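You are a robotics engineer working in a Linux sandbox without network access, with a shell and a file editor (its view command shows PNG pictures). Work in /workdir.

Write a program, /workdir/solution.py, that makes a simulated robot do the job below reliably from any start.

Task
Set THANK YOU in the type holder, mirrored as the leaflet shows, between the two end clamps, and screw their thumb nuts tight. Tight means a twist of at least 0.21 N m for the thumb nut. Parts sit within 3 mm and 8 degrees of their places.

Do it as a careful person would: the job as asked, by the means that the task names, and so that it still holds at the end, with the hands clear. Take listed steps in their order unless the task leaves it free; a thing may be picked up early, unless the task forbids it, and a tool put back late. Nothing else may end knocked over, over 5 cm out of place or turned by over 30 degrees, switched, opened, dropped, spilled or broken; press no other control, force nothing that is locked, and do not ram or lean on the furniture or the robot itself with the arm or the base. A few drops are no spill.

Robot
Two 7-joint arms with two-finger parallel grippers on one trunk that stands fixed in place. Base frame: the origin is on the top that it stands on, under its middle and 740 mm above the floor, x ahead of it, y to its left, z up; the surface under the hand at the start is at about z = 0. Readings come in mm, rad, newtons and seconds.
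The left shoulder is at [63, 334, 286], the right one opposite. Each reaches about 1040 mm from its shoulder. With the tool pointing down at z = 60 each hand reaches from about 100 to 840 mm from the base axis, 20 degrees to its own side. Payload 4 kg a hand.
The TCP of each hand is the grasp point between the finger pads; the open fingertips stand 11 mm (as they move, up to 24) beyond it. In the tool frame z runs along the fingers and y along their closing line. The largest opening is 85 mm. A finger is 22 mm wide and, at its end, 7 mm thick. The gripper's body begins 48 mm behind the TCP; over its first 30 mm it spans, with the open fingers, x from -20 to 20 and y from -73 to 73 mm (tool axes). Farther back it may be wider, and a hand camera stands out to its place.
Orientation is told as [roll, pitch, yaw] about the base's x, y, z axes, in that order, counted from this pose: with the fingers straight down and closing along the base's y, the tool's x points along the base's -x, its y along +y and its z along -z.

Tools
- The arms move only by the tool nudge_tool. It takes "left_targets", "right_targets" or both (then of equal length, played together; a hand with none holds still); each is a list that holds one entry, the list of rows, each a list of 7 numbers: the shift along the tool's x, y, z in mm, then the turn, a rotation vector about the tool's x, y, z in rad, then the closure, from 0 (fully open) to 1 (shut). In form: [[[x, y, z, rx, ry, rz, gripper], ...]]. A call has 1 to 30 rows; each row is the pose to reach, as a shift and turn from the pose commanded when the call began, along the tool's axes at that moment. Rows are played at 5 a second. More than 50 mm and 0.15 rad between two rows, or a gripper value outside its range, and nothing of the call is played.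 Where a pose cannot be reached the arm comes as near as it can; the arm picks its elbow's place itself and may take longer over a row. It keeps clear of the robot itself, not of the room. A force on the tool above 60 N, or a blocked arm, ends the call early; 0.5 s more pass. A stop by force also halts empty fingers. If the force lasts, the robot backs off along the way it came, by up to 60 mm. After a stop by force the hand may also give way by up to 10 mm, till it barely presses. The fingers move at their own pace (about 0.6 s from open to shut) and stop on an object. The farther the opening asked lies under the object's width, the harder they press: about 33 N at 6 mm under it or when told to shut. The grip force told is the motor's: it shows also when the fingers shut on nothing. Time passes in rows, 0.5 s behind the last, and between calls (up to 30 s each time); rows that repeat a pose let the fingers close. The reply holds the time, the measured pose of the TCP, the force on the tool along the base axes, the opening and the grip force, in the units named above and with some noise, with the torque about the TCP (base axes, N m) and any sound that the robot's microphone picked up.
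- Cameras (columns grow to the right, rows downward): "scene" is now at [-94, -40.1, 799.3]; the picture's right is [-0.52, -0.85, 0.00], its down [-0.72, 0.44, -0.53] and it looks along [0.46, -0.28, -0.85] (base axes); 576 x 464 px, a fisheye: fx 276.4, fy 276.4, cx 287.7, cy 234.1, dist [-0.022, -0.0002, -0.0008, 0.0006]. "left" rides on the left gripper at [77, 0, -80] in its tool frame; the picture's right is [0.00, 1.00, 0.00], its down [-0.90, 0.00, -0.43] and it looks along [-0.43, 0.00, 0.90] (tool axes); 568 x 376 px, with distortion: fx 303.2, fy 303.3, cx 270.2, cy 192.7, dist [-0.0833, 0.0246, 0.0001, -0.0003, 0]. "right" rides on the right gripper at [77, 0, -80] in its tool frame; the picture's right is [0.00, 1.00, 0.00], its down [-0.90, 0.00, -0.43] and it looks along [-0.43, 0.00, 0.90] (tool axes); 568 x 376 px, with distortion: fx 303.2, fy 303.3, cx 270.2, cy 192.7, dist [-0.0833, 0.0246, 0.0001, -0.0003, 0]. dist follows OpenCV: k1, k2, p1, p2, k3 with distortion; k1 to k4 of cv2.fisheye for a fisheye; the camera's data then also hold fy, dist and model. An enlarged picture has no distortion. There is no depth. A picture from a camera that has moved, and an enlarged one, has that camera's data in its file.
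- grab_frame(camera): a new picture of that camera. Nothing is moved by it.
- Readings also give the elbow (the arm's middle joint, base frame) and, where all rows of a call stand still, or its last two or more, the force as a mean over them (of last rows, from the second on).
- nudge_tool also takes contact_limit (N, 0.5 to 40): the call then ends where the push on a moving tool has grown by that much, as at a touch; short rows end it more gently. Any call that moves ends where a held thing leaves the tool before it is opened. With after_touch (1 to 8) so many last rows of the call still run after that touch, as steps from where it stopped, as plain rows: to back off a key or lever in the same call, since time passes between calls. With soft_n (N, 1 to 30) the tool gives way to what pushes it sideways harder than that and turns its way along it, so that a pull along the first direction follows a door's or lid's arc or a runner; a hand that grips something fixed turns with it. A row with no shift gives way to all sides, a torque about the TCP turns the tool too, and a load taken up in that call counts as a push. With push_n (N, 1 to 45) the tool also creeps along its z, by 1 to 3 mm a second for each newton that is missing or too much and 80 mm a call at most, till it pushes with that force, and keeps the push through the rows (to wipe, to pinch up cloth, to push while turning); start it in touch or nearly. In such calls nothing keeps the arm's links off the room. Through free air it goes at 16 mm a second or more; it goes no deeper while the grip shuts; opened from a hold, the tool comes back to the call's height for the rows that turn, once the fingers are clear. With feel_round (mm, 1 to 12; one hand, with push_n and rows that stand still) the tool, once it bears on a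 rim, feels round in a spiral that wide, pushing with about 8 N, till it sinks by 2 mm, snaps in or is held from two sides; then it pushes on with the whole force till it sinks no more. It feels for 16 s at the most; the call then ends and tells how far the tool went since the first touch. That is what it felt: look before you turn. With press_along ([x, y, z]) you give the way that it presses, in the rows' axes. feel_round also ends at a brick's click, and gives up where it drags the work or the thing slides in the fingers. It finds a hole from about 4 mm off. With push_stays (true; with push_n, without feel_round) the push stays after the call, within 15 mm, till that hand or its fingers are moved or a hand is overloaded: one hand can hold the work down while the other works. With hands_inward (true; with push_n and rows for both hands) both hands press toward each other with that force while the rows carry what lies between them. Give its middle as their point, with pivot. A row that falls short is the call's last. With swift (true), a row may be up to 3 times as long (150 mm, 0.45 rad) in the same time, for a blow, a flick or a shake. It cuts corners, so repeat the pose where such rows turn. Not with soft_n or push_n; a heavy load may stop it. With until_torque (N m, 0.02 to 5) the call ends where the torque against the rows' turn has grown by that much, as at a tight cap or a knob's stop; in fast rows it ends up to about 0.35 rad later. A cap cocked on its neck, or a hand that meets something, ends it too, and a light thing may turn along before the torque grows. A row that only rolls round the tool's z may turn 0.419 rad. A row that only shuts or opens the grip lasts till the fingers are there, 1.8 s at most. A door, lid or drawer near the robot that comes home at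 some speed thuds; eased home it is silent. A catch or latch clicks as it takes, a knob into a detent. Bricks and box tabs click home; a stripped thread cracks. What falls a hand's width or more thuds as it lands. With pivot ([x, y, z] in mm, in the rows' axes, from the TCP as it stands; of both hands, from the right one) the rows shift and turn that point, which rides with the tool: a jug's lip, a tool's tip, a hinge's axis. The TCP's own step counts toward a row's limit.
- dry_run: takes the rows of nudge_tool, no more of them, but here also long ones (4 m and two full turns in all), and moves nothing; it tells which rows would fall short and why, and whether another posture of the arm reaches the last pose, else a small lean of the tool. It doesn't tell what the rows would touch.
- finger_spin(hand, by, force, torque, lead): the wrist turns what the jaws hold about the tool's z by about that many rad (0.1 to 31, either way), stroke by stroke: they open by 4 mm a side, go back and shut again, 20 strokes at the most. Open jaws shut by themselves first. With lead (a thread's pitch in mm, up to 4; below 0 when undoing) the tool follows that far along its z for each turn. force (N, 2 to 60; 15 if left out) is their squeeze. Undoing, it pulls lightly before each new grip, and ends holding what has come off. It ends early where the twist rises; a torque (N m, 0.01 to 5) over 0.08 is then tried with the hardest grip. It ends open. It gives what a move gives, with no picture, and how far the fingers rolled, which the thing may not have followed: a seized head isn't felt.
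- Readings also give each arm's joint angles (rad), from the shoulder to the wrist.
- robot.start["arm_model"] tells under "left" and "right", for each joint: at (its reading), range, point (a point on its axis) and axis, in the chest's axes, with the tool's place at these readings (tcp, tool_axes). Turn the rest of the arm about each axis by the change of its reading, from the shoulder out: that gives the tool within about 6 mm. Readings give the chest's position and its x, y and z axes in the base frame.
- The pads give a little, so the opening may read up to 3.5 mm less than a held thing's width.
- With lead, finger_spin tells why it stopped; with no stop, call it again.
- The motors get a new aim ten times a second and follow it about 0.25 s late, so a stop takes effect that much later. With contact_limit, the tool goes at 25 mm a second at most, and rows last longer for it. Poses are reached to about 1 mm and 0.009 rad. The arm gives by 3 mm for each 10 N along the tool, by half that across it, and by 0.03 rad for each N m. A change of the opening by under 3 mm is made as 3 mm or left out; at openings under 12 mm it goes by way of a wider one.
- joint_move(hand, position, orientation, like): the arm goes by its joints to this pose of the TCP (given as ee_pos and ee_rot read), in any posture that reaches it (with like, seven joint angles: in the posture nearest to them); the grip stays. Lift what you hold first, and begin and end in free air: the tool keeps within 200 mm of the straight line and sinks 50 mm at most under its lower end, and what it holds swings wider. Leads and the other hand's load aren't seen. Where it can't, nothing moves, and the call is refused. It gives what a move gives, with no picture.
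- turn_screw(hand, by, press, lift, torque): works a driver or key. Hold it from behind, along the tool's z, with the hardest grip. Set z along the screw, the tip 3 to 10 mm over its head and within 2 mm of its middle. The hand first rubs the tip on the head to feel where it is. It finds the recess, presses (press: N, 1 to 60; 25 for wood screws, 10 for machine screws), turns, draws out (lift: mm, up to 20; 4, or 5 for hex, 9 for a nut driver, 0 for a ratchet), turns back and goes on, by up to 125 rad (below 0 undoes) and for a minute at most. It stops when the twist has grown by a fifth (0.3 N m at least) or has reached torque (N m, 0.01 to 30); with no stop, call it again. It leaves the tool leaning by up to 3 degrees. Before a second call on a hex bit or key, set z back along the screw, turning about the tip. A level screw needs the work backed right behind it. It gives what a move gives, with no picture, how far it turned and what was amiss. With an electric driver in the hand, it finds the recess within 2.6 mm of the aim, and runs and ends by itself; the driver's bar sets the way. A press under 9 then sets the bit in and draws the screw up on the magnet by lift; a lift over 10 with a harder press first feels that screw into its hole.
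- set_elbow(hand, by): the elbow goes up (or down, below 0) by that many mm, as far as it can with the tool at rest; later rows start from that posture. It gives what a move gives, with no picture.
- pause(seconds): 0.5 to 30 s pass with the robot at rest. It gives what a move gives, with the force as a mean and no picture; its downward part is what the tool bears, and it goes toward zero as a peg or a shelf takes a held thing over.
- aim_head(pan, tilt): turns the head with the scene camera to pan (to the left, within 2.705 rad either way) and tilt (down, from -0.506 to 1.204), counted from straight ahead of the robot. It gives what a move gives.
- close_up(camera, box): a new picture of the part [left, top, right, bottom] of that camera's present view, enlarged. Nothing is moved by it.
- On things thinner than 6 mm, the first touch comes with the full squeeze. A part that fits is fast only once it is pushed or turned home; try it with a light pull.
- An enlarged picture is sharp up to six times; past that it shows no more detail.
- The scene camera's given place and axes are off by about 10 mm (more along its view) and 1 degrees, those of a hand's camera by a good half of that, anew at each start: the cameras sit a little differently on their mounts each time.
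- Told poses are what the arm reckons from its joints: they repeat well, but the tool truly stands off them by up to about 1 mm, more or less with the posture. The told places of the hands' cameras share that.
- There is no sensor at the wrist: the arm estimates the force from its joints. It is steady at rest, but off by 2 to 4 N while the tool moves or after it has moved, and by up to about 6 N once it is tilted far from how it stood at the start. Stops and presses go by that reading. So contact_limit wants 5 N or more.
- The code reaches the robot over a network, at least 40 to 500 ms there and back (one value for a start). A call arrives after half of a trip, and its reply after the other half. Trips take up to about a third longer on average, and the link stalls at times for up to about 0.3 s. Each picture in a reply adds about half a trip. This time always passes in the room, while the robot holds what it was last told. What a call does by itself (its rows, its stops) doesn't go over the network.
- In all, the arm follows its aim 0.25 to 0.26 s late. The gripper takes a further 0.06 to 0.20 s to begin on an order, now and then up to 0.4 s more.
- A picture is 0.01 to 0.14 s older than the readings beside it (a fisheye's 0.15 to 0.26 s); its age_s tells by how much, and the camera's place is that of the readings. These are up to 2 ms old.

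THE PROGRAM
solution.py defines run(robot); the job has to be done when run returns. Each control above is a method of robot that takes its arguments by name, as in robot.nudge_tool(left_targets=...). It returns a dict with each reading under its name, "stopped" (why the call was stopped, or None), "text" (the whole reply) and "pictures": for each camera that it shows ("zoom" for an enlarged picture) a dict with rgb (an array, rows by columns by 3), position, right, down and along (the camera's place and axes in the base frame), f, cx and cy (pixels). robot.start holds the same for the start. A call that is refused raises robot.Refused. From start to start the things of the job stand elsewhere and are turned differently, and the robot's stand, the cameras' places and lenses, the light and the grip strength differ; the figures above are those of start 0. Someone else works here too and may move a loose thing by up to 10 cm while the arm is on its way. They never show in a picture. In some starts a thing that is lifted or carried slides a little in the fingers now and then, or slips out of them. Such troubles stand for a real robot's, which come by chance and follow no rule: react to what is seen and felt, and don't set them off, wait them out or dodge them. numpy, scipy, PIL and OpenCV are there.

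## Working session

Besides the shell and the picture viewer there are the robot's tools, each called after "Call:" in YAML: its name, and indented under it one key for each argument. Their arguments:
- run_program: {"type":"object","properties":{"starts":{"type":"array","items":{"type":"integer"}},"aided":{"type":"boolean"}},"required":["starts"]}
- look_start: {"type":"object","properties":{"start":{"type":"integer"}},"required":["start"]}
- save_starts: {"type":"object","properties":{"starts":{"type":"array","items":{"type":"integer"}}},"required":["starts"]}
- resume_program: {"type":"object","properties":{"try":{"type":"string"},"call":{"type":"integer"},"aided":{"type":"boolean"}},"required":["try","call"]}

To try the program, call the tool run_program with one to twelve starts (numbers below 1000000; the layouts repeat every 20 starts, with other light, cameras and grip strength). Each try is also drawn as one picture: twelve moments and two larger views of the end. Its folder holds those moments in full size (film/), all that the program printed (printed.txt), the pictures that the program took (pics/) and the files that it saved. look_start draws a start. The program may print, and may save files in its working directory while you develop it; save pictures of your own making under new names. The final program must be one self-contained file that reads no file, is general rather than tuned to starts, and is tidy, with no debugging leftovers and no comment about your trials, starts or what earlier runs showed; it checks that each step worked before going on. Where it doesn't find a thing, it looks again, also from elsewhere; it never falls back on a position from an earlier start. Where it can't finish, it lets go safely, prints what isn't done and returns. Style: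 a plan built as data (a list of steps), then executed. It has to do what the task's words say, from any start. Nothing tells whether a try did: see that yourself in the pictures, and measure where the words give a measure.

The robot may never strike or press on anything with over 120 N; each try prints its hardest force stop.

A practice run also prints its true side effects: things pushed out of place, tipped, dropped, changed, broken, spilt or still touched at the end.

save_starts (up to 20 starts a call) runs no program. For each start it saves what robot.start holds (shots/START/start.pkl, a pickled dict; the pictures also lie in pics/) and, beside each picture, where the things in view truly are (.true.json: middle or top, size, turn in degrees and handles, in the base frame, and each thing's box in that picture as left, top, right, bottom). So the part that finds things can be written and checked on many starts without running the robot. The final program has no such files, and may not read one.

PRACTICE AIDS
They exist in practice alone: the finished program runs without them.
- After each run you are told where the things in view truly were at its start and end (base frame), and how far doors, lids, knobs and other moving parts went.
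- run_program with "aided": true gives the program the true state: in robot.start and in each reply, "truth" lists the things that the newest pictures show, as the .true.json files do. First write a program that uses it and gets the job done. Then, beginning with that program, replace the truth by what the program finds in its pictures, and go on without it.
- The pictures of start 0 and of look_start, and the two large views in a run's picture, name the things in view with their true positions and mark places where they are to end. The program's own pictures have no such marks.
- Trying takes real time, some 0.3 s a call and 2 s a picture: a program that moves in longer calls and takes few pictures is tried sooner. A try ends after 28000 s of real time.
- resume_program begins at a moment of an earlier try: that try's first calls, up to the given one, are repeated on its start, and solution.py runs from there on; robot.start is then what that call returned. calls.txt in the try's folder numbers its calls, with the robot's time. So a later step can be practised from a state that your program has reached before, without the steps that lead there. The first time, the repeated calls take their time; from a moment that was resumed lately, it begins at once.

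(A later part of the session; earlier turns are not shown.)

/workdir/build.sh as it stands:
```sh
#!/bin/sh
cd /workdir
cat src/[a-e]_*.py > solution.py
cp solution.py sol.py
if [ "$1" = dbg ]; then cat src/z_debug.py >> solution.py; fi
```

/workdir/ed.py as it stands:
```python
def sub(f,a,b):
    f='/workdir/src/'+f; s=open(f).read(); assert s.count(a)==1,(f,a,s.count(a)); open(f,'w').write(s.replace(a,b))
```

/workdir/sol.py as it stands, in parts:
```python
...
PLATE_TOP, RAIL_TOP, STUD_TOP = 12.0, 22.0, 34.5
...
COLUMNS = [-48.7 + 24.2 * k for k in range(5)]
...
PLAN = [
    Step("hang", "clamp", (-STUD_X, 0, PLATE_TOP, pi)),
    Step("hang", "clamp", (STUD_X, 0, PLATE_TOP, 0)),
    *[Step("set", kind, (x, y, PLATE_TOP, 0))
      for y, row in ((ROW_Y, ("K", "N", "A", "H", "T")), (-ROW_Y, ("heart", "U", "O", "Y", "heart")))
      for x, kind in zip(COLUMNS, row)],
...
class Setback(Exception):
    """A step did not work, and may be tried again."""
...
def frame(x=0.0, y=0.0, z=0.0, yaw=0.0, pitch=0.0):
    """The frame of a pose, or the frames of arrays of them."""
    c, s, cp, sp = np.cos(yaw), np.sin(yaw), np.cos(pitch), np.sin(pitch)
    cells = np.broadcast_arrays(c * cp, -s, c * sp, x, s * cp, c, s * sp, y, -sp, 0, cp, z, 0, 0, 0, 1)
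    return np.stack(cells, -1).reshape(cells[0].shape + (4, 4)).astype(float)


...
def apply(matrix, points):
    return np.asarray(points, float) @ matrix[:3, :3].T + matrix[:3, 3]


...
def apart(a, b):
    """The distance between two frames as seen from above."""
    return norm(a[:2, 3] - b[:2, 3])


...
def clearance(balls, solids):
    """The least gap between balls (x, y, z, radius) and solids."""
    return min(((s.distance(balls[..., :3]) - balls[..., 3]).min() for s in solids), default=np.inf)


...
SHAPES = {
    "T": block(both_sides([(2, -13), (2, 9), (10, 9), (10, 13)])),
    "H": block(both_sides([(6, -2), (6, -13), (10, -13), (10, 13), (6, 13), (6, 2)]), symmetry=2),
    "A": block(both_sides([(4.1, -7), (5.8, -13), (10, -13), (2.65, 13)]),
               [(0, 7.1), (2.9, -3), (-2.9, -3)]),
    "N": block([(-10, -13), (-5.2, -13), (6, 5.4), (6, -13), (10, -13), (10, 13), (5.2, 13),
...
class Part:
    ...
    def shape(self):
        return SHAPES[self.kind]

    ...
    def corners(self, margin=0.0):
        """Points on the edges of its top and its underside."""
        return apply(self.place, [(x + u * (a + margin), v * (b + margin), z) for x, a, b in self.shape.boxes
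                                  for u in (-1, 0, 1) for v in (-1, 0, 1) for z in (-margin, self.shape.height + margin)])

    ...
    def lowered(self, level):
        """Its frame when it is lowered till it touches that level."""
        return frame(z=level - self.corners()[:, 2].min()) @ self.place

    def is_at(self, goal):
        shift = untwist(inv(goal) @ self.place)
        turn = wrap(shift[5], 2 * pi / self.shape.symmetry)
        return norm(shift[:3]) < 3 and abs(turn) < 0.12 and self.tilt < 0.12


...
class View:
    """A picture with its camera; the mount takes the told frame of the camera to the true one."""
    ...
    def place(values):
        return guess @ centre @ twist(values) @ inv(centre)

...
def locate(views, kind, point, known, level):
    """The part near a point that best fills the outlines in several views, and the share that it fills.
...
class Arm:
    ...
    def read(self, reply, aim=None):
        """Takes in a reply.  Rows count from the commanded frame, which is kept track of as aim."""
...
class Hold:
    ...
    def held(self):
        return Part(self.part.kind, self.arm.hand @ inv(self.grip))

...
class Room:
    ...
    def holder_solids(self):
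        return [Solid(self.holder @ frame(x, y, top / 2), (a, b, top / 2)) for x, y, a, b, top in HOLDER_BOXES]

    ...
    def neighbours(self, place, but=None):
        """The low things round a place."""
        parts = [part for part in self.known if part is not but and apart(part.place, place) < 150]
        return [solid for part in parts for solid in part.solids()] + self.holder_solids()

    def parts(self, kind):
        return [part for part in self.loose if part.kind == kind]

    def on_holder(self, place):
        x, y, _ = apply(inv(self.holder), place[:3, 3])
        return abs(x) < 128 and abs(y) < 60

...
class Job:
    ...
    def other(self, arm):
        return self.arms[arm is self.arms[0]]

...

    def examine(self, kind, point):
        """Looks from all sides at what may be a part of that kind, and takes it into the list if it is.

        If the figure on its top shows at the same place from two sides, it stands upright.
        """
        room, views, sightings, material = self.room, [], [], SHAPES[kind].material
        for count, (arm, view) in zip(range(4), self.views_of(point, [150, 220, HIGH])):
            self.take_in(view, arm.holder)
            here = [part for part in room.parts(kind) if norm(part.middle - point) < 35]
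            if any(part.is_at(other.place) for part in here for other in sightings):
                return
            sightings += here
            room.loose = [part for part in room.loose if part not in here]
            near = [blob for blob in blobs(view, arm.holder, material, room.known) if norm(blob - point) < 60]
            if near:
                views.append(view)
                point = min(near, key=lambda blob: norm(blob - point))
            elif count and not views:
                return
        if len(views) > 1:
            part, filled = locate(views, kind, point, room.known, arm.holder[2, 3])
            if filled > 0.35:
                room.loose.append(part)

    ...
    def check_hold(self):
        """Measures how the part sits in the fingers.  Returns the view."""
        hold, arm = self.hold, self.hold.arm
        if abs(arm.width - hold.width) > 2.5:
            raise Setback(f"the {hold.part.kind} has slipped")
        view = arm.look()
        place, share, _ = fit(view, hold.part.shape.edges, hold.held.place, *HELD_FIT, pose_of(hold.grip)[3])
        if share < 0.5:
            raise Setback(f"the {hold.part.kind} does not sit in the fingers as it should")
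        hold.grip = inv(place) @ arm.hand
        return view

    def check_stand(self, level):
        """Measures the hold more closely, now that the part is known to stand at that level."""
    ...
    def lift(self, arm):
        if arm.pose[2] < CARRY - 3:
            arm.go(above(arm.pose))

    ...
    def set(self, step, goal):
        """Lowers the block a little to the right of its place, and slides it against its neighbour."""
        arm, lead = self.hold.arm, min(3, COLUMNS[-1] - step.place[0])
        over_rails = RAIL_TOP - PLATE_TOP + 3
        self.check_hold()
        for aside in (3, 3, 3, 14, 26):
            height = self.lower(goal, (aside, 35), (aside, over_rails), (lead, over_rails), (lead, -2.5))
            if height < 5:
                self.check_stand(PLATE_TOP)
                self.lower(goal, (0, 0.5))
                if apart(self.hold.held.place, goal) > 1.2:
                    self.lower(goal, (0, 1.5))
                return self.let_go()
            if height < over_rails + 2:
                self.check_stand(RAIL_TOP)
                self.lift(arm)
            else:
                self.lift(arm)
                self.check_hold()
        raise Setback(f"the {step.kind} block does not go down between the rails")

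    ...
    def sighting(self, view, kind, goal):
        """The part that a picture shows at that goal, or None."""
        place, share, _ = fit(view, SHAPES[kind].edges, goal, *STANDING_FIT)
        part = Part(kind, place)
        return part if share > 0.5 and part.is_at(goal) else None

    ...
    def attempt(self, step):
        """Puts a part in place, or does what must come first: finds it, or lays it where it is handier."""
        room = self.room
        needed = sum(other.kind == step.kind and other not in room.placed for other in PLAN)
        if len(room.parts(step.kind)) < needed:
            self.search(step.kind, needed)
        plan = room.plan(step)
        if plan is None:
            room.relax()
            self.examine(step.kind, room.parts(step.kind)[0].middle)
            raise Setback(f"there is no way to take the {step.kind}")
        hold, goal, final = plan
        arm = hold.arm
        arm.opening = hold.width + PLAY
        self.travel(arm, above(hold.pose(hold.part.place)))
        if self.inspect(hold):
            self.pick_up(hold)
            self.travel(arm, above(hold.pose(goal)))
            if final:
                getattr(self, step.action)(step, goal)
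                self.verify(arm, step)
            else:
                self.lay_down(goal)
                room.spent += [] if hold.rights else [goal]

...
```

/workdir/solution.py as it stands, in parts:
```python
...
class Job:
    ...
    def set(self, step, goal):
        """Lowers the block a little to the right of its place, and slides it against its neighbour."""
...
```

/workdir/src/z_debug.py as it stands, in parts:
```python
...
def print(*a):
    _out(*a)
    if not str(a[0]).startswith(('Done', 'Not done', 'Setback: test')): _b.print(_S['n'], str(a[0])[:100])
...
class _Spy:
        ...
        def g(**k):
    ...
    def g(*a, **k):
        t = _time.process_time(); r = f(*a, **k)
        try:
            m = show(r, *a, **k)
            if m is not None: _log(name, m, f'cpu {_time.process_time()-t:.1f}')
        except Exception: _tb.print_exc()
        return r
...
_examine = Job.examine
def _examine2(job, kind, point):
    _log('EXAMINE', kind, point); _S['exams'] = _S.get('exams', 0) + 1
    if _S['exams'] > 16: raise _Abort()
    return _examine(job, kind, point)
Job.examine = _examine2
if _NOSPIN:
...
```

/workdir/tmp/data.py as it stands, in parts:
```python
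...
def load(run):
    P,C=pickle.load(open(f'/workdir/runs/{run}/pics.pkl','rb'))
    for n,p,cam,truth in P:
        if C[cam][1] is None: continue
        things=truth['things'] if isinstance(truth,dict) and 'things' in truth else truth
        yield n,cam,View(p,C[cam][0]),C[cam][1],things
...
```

```bash
cd /workdir; cat > /tmp/e1.py <<'E'
from ed import sub
sub('e_job.py', '''        arm, lead = self.hold.arm, min(3, COLUMNS[-1] - step.place[0])
        over_rails = RAIL_TOP - PLATE_TOP + 3
        self.check_hold()
        for aside in (3, 3, 3, 14, 26):
''', '''        hold, arm = self.hold, self.hold.arm
        lead, over_rails = min(3, COLUMNS[-1] - 0.8 - step.place[0]), RAIL_TOP - PLATE_TOP + 3
        for aside in (3, 3, 3, 14, 26):
            self.check_hold()
            if (inv(arm.holder) @ goal @ hold.grip)[0, 3] < step.place[0] - 3.5:
                raise Setback(f"the {step.kind} block has slid so far that the fingers would catch its neighbour")
''')
sub('e_job.py', '''                if apart(self.hold.held.place, goal) > 1.2:''', '''                if apart(hold.held.place, goal) > 1.2:''')
sub('e_job.py', '''                self.check_stand(RAIL_TOP)
                self.lift(arm)
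            else:
                self.lift(arm)
                self.check_hold()
''', '''                self.check_stand(RAIL_TOP)
            self.lift(arm)
''')
sub('e_job.py', '''        part = Part(kind, place)
        return part if share > 0.5 and part.is_at(goal) else None''', '''        part, least_share = Part(kind, place), 0.62 if SHAPES[kind].material == "wood" else 0.5
        return part if share > least_share and part.is_at(goal) else None''')
sub('e_job.py', '''    def examine(self, kind, point):
        """Looks from all sides at what may be a part of that kind, and takes it into the list if it is.

        If the figure on its top shows at the same place from two sides, it stands upright.
        """''', '''    def examine(self, kind, point, in_doubt=False):
        """Looks from all sides at what may be a part of that kind, and takes it into the list if it is.

        Unless in doubt, it is taken to stand upright if the figure on its top shows at one place from two sides.
        """''')
sub('e_job.py', '''            if any(part.is_at(other.place) for part in here for other in sightings):''', '''            if not in_doubt and any(part.is_at(other.place) for part in here for other in sightings):''')
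sub('e_job.py', '''room.parts(step.kind)[0].middle)''', '''room.parts(step.kind)[0].middle, in_doubt=True)''')
sub('z_debug.py', '''def _examine2(job, kind, point):''', '''def _examine2(job, kind, point, **k):''')
sub('z_debug.py', '''_examine(job, kind, point)
''', '''_examine(job, kind, point, **k)
''')
E
PYTHONPATH=. python3 /tmp/e1.py && ./build.sh dbg; cat > tmp/t_lean.py <<'E'
import sys,pickle,time; sys.path.insert(0,'/workdir')
from sol import *
np.set_printoptions(suppress=True,linewidth=200,precision=2)
P,C=pickle.load(open('/workdir/runs/029_start179/pics.pkl','rb'))
m,H=C['right']
V={p[0]:View(p[1],m) for p in P if p[2]=='right'}
T=[p for p in P if p[0]==99][0][3]; T=T['things'] if isinstance(T,dict) else T
print([t for t in T if 'clamp' in t['name']])
known=[Part('clamp',H@frame(*PLAN[0].place))]
for ns in ((93,96,99,105),(102,105,108,111),(93,96)):
    part,f=locate([V[n] for n in ns],'clamp',np.array([345,-148,14.]),known,H[2,3])
    print(ns,part.middle,part.place[:3,2],part.place[:3,0],f, apply(inv(H),part.corners()).round(0)[[0,1,4,5,12,16,30,34]].tolist())
E
OMP_NUM_THREADS=1 python3 tmp/t_lean.py; sed -n 1,60p tmp/t_d3.py
```

```text
[{'name': 'end clamp', 'centre': [273.0, -111.0, 17.0], 'size': [57.0, 88.0, 10.0], 'yaw': 90.0, 'tilt': 0, 'foot_top_z': [12.0, 22.0]}, {'name': 'end clamp', 'centre': [352.0, -147.0, 17.0], 'size': [57.0, 88.0, 10.0], 'yaw': -153.0, 'tilt': 26, 'foot_top_z': [0.0, 34.0]}]
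(93, 96, 99, 105) [ 345.54 -150.15   21.43] [0.39 0.2  0.9 ] [-0.8  -0.42  0.43] 0.9288873098242778 [[-103.0, 80.0, -0.0], [-105.0, 84.0, 9.0], [-25.0, 120.0, -0.0], [-27.0, 124.0, 9.0], [-97.0, 69.0, 6.0], [-19.0, 109.0, 6.0], [-52.0, 49.0, 25.0], [-29.0, 60.0, 25.0]]
(102, 105, 108, 111) [ 345.85 -150.38   21.43] [0.38 0.2  0.9 ] [-0.8  -0.42  0.43] 0.9555951365975973 [[-103.0, 80.0, -0.0], [-105.0, 84.0, 9.0], [-25.0, 121.0, -0.0], [-27.0, 125.0, 9.0], [-97.0, 69.0, 6.0], [-19.0, 110.0, 6.0], [-52.0, 49.0, 25.0], [-29.0, 61.0, 25.0]]
(93, 96) [ 346.55 -149.4    24.28] [0.45 0.24 0.86] [-0.76 -0.4   0.51] 0.9387749793810214 [[-103.0, 79.0, -0.0], [-105.0, 83.0, 8.0], [-25.0, 120.0, -0.0], [-27.0, 124.0, 8.0], [-97.0, 68.0, 7.0], [-20.0, 109.0, 7.0], [-53.0, 50.0, 29.0], [-30.0, 62.0, 29.0]]
import sys; sys.path.insert(0,'/workdir/tmp')
from t_job import *
_plan=Room.plan
def plan(room,step):
    H=inv(room.holder)
    print('PLAN',step,[ (pose_of(H@p.place)).round(2) for p in room.parts(step.kind)],[ (a.name,apply(H,a.shoulder).round()) for a in room.arms],flush=True)
    tr=room.transfer(room.parts(step.kind),step)
    if tr is None:
        for part in room.parts(step.kind):
            low=room.neighbours(part.place,part)
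            for arm,(line,width,direct) in itertools.product(room.arms,part.shape.grasps):
                hold=Hold(arm,part,line@frame(z=tip_depth(width)-part.shape.depth),width,np.eye(4))
                pose=hold.pose(part.place)
                q=arm.posture(above(pose))
                print(arm.name,direct,'polar',arm.polar(pose).round(2),'strain',round(arm.strain(pose),2),round(arm.strain(above(pose)),2),'low',round(clearance(place_balls(np.linspace(pose, above(pose), 7), hold.fingers()), low),1),'obst',round(clearance(place_balls([pose,above(pose)],hold.balls()),room.obstacles),1),'spare',arm.spare(q).round(2),'easy',room.easy(arm,q,np.array([above(pose),pose])),'fits',room.fits(hold,part.place,low),[room.fits(hold,g) for g in room.goals(hold,step)])
                for g in room.goals(hold,step):
                    if not direct: continue
                    p=hold.pose(g); q=arm.posture(above(p)); L=arm.follow(q,np.array([above(p),p]))[1]
                    print('   goal polar',arm.polar(p).round(2),'strain',round(arm.strain(p),2),round(arm.strain(above(p)),2),'obst',round(clearance(place_balls([p,above(p)],hold.balls()),room.obstacles),1),'spare',arm.spare(q).round(2),'easy',room.easy(arm,q,np.array([above(p),p])),[round(s.distance(L[...,:3]).min()-LINK) for s in room.obstacles])
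        sys.exit()
    return _plan(room,step)
Room.plan=plan
go(int(sys.argv[2]),int(sys.argv[1]))
```

```bash
cd /workdir; cat tmp/t_job.py; cat tmp/t_tip3.py
```

```text
"""kinematic dry run of the whole Job logic with true perception"""
import sys; sys.path.insert(0,'/workdir/tmp')
from t_plan import *
T=[0]; LOG=[]; WG=[999,9]
def _set(arm):
    arm.hand=arm.aim=frame(*arm.pose); arm.pose=arm.unwound(arm.aim,arm.senses[1]*arm.joints[6])
def play(arm,path,**o):
    arm.way_back=[]
    for F in frame(*np.array(path).T):
        for _ in range(3): arm.joints,L=arm.toward(arm.joints,F,True)
        WG[1]=min(WG[1],arm.joints[5])
        WG[0]=min(WG[0],400-apply(inv(arm.job.room.holder),L[:,:3])[:,1].max())
    T[0]+=len(path)/5+.8; arm.pose=np.array(path[-1]); _set(arm)
    g=min(clearance(np.c_[np.array([s.place[:3,3] for s in a.solids()]),[s.radius for s in a.solids()]],b.solids()) for a,b in (arm.both,arm.both[::-1]))
    if g<5: print('   ARMS CLOSE',round(g))
def would_pass(arm,path): return arm.spare(arm.follow(arm.joints,np.array(path),True)[0]).min()>0
def raise_elbow(arm):
    q=arm.posture(arm.pose); T[0]+=1.5
    if arm.spare(q).min()>0: arm.joints=q
def unfold(arm,pose): arm.pose=pose; arm.joints=arm.posture(pose); _set(arm); T[0]+=17
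def set_opening(arm,o):
    arm.opening=o; arm.width=o if o else arm.job.want; T[0]+=1.5
Arm.play,Arm.would_pass,Arm.raise_elbow,Arm.unfold,Arm.set_opening=play,would_pass,raise_elbow,unfold,set_opening
Arm.spin=lambda arm,*a: True
class V: picture=1
Arm.look=lambda arm: V
class J(Job):
    def inspect(s,hold): s.want=hold.width; return True
    def check_hold(s): pass
    def check_stand(s,l): pass
    def take_in(s,*a): pass
    def hang(s,step,goal,depth=2.5): s.lower(goal,(0,0)); s.let_go()
    def verify(s,arm,step): s.lift(arm); s.room.placed[step]=Part(step.kind,arm.holder@frame(*step.place))
    def examine(s,*a): print("   examine")
    def search(s,kind,n): pass
def go(s,seed):
    arms,room=setup(s); T[0]=0; WG[:]=999,9; t0=time.time()
    if seed: shuffle(room,seed*100+s)
    j=J.__new__(J); j.arms=arms; j.room=room; j.hold=None; j.robot=type("R",(),{"Refused":KeyError})
    for a in arms: a.both=arms; a.job=j
    sol.fit=lambda *a:(None,1,None); sol.fit_holder=sol.fit; sol.trace=lambda *a:None; sol.calibrate=lambda *a:(np.eye(4),room.holder,0); sol.View=lambda *a:V
    print('START',s,'rests',[len(list(room.rests(a))) for a in arms])
    try:
        j.get_ready() if hasattr(j,'get_ready') else [(a.pose[2]<HIGH and a.move(above(a.pose,HIGH)), a.joints[1]<0 and a.unfold(next(p for p in room.rests(a) if p[2]>=330))) for a in arms]
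        next(j.views_of(room.holder[:3,3],[HIGH]))
        n={a:len(j.calibrate_hand(a)) for a in sorted(arms,key=lambda a:apart(a.hand,room.holder))}
    except Setback as e: print('survey',e); return
    room.arms=[a for a in arms if n[a]]
    for step in PLAN:
        try: room.parts(step.kind) and j.carry_out(step)
        except Impasse: print("FAILED",step,[pose_of(p.place) for p in room.parts(step.kind)]); break
    j.finish()
    print('  views',[n[a] for a in arms],'t',round(T[0]),'cpu',round(time.time()-t0),'wall',round(WG[0]),'q6',round(WG[1],2),'end z',[round(a.pose[2]) for a in arms]); sys.stdout.flush()
sol.print=lambda *a: None if a[0].startswith('Done') else print('   ',*a)
if __name__=='__main__':
    for s in sys.argv[2:]: go(int(s),int(sys.argv[1]))
"""whole Job logic, kinematic: one tipped part somewhere on its way; SEED starts.. (start:trial allowed)"""
import sys,signal; sys.path.insert(0,'/workdir/tmp')
from t_job import *
OUT=[]; WAYS=[]
_plan=Room.plan
def plan(room,step):
    r=_plan(room,step)
    OUT.append('NONE' if r is None else f'{r[0].arm.name[0]}:{r[0].part.kind}:{r[0].pose(r[0].part.place)[4]:.1f}>{r[0].pose(r[1])[4]:.1f}'+'F'*r[2]); return r
Room.plan=plan
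_way=Room.way
def way(room,arm,start,end,balls,others=()):
    r=_way(room,arm,start,end,balls,others)
    if r is None: WAYS.append(f'   way {arm.name} here={start is arm.pose} {apply(inv(room.holder),start[:3]).round()} {arm.polar(start)} q6 {arm.posture(start)[5]:.2f} gap {clearance(place_balls([start],balls),room.obstacles):.0f} -> {apply(inv(room.holder),end[:3]).round()} {arm.polar(end)} q6 {arm.posture(end)[5]:.2f} others {len(others)}')
    return r
Room.way=way
sol.print=lambda *a: None if a[0].startswith('Done') else OUT.append('CANT' if 'cannot go' in a[0] else 'NOWAY' if 'no clear' in a[0] else '' if 'no way to' in a[0] else a[0])
class Late(BaseException): pass
def late(*a): raise Late()
signal.signal(signal.SIGALRM,late)
for arg in sys.argv[2:]:
  s=int(arg.split(':')[0])
  for trial in ([int(arg.split(':')[1])] if ':' in arg else range(3)):
    g=np.random.default_rng((int(sys.argv[1]),s,trial))
    arms,room=setup(s); OUT.clear(); WAYS.clear(); T[0]=0; WG[:]=999,9
    j=J.__new__(J); j.arms=arms; j.room=room; j.hold=None; j.robot=type("R",(),{"Refused":KeyError}); j.examine=lambda *a:None
    for a in arms:
        a.both=arms; a.job=j; a.pose=np.r_[a.pose[:2],330,a.polar(a.pose)[0]+pi,0]; a.joints=a.posture(a.pose); _ = __import__('t_job')._set(a)
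    step=PLAN[g.choice([2,3,12,12,12])]
    old=room.parts(step.kind)
    if not old: continue
    room.loose=[p for p in room.loose if p.kind!=step.kind and (step.kind!='nut' or p.kind=='nut')]
    while True:
        xy=old[0].place[:2,3]+(room.holder[:2,3]-old[0].place[:2,3])*g.uniform(0,1)**2+g.normal(0,40,2)
        R=[(pi/2,0,0),(0,pi/2,0),(pi,0,0),(pi,0,0)][g.integers(4)]
        p=Part(step.kind,frame(*xy,0,g.uniform(0,7))@twist((0,0,0,*R)),stray=True); p.place=p.lowered(0)
        if clearance(np.c_[p.corners(),np.zeros(len(p.corners()))],room.neighbours(p.place)+room.obstacles)>0: break
    room.loose.append(p); t0=time.time(); first=f'{step.kind} {np.round(apply(inv(room.holder),p.middle))} tilt {p.tilt:.1f}'
    signal.alarm(170)
    try: j.carry_out(step); r='ok'
    except Impasse: r='FAILED'
    except Late: r='SLOW'
    signal.alarm(0)
    print(f'{s}:{trial}',r,first,*OUT[:14],f'wall {WG[0]:.0f} q6 {WG[1]:.2f} t {T[0]:.0f} cpu {time.time()-t0:.0f} ways {len(WAYS)}',flush=True)
    if r!='ok': print(*WAYS[:1],*WAYS[-2:],sep='\n')
```

```bash
cd /workdir; sed -i 's/def examine(s,\*a): print/def examine(s,*a,**k): print/' tmp/t_job.py; sed -i 's/j.examine=lambda \*a:None/j.examine=lambda *a,**k:None/' tmp/t_tip3.py
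python3 - <<'E'
s=open('/workdir/tmp/t_tip3.py').read()
a=s.index("    step=PLAN[g.choice"); b=s.index("    room.loose.append(p)")
new='''    step=PLAN[1]; old=room.parts('clamp')
    room.loose=[p for p in room.loose if p.kind!='clamp']; room.placed[PLAN[0]]=Part('clamp',room.holder@frame(*PLAN[0].place))
    while True:
        if trial==0: F=frame(-64,100,0,-pi/2+0.475,-0.45)@frame(39)
        else: F=frame(g.uniform(-110,110),g.uniform(-110,110),0,g.uniform(0,7),g.choice([-0.45,-0.25,0.3,0.5,0,0]))
        p=Part('clamp',room.holder@F,stray=True)
        if trial==0: p.place=p.lowered(0); break
        pts=np.c_[apply(p.place,p.shape.skin[:,:3]),np.zeros(len(p.shape.skin))]
        level=pts[:,2].min(); sol_=room.neighbours(p.place)
        z=next(z for z in np.arange(0,60.) if clearance(pts+(0,0,z-level,0),sol_)>-0.01)
        gap=clearance(pts+(0,0,z-level,0),room.holder_solids())
        if (p.tilt>0.1 and z==0 and gap<1.5) or (p.tilt<0.1 and z in (22,23) and room.on_holder(p.place)):
            p.place=frame(z=z-level)@p.place; break
'''
open('/workdir/tmp/t_lean2.py','w').write(s[:a]+new+s[b:])
E
export OMP_NUM_THREADS=1; nproc; (python3 -u tmp/t_lean2.py 1 19 0 1 2 > tmp/l1.txt 2>&1 & python3 -u tmp/t_lean2.py 1 3 4 5 6 > tmp/l2.txt 2>&1 & wait); cat tmp/l1.txt tmp/l2.txt | cut -c1-200
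```

```text
1
19:0 ok clamp [-49.  71.  21.] tilt 0.5 l:clamp:0.0>0.5 l:clamp:0.0>-0.0F wall 282 q6 0.49 t 39 cpu 2 ways 0
19:1 ok clamp [-41.  19.  27.] tilt 0.0 l:clamp:-0.0>-0.0F wall 309 q6 0.83 t 16 cpu 0 ways 0
19:2 ok clamp [39. 55. 27.] tilt 0.0 l:clamp:-0.0>-0.0F wall 301 q6 1.07 t 16 cpu 0 ways 0
0:0 ok clamp [-49.  71.  21.] tilt 0.5 l:clamp:-0.1>-0.6 l:clamp:-0.0>-0.0F wall 250 q6 0.57 t 40 cpu 1 ways 0
0:1 ok clamp [-15. -55.  27.] tilt 0.0 r:clamp:-0.0>-0.0F wall 400 q6 0.33 t 20 cpu 0 ways 0
0:2 ok clamp [25. 44. 27.] tilt 0.0 r:clamp:-0.0>-0.0F wall 130 q6 0.48 t 19 cpu 0 ways 0
1:0 ok clamp [-49.  71.  21.] tilt 0.5 l:clamp:0.0>0.5 l:clamp:0.0>-0.0F wall 201 q6 0.28 t 39 cpu 2 ways 0
1:1 ok clamp [ 2. 43. 27.] tilt 0.0 l:clamp:-0.0>-0.0F wall 192 q6 0.92 t 20 cpu 1 ways 0
1:2 ok clamp [-28.  -8.  27.] tilt 0.0 l:clamp:-0.0>-0.0F wall 202 q6 0.78 t 22 cpu 0 ways 0
2:0 ok clamp [-49.  71.  21.] tilt 0.5 r:clamp:0.0>0.5 r:clamp:0.0>-0.0F wall 291 q6 0.29 t 39 cpu 1 ways 0
2:1 ok clamp [61. 37. 27.] tilt 0.0 r:clamp:-0.0>-0.0F wall 304 q6 0.29 t 18 cpu 0 ways 0
2:2 ok clamp [-15.  57.  27.] tilt 0.0 l:clamp:-0.0>-0.0F wall 197 q6 0.91 t 19 cpu 1 ways 0
3:0 ok clamp [-49.  71.  21.] tilt 0.5 l:clamp:0.0>0.5 l:clamp:0.0>-0.0F wall 230 q6 0.33 t 42 cpu 3 ways 0
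3:1 FAILED clamp [46. 76. 13.] tilt 0.5 NONE  NONE  NONE  NONE  NONE  NONE  NONE  wall 999 q6 9.00 t 0 cpu 9 ways 0

3:2 ok clamp [-48.  48.  27.] tilt 0.0 l:clamp:-0.0>-0.0F wall 232 q6 0.32 t 24 cpu 2 ways 0
4:0 ok clamp [-49.  71.  21.] tilt 0.5 l:clamp:-0.0>-0.5 r:clamp:-0.0>-0.0F wall 144 q6 0.41 t 42 cpu 3 ways 0
4:1 ok clamp [-0. 54. 27.] tilt 0.0 r:clamp:-0.0>-0.0F wall 346 q6 0.53 t 17 cpu 0 ways 0
4:2 ok clamp [-51. -27.  27.] tilt 0.0 r:clamp:-0.0>-0.0F wall 400 q6 0.37 t 19 cpu 0 ways 0
5:0 ok clamp [-49.  71.  21.] tilt 0.5 l:clamp:-0.0>0.5 l:clamp:0.0>-0.0F wall 220 q6 0.32 t 44 cpu 1 ways 0
5:1 ok clamp [60. -7. 27.] tilt 0.0 l:clamp:-0.0>-0.0F wall 220 q6 0.32 t 22 cpu 0 ways 0
5:2 ok clamp [  3. -18.  27.] tilt 0.0 r:clamp:-0.0>-0.0F wall 243 q6 0.64 t 16 cpu 0 ways 0
6:0 ok clamp [-49.  71.  21.] tilt 0.5 l:clamp:-0.2>-0.7 l:clamp:-0.0>-0.0F wall 112 q6 0.35 t 42 cpu 2 ways 0
6:1 ok clamp [12. 60. 27.] tilt 0.0 l:clamp:-0.0>-0.0F wall 115 q6 0.88 t 17 cpu 0 ways 0
6:2 ok clamp [37. 35. 27.] tilt 0.0 r:clamp:-0.0>-0.0F wall 365 q6 0.42 t 18 cpu 0 ways 0
```

```bash
cd /workdir; sed -i 's/^_LIMIT = .*/_LIMIT = 2500; _NOSPIN = False; _DROP = 0/' src/z_debug.py; ./build.sh dbg; grep -n '^_LIMIT' solution.py
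```

```text
1822:_LIMIT = 2500; _NOSPIN = False; _DROP = 0
```

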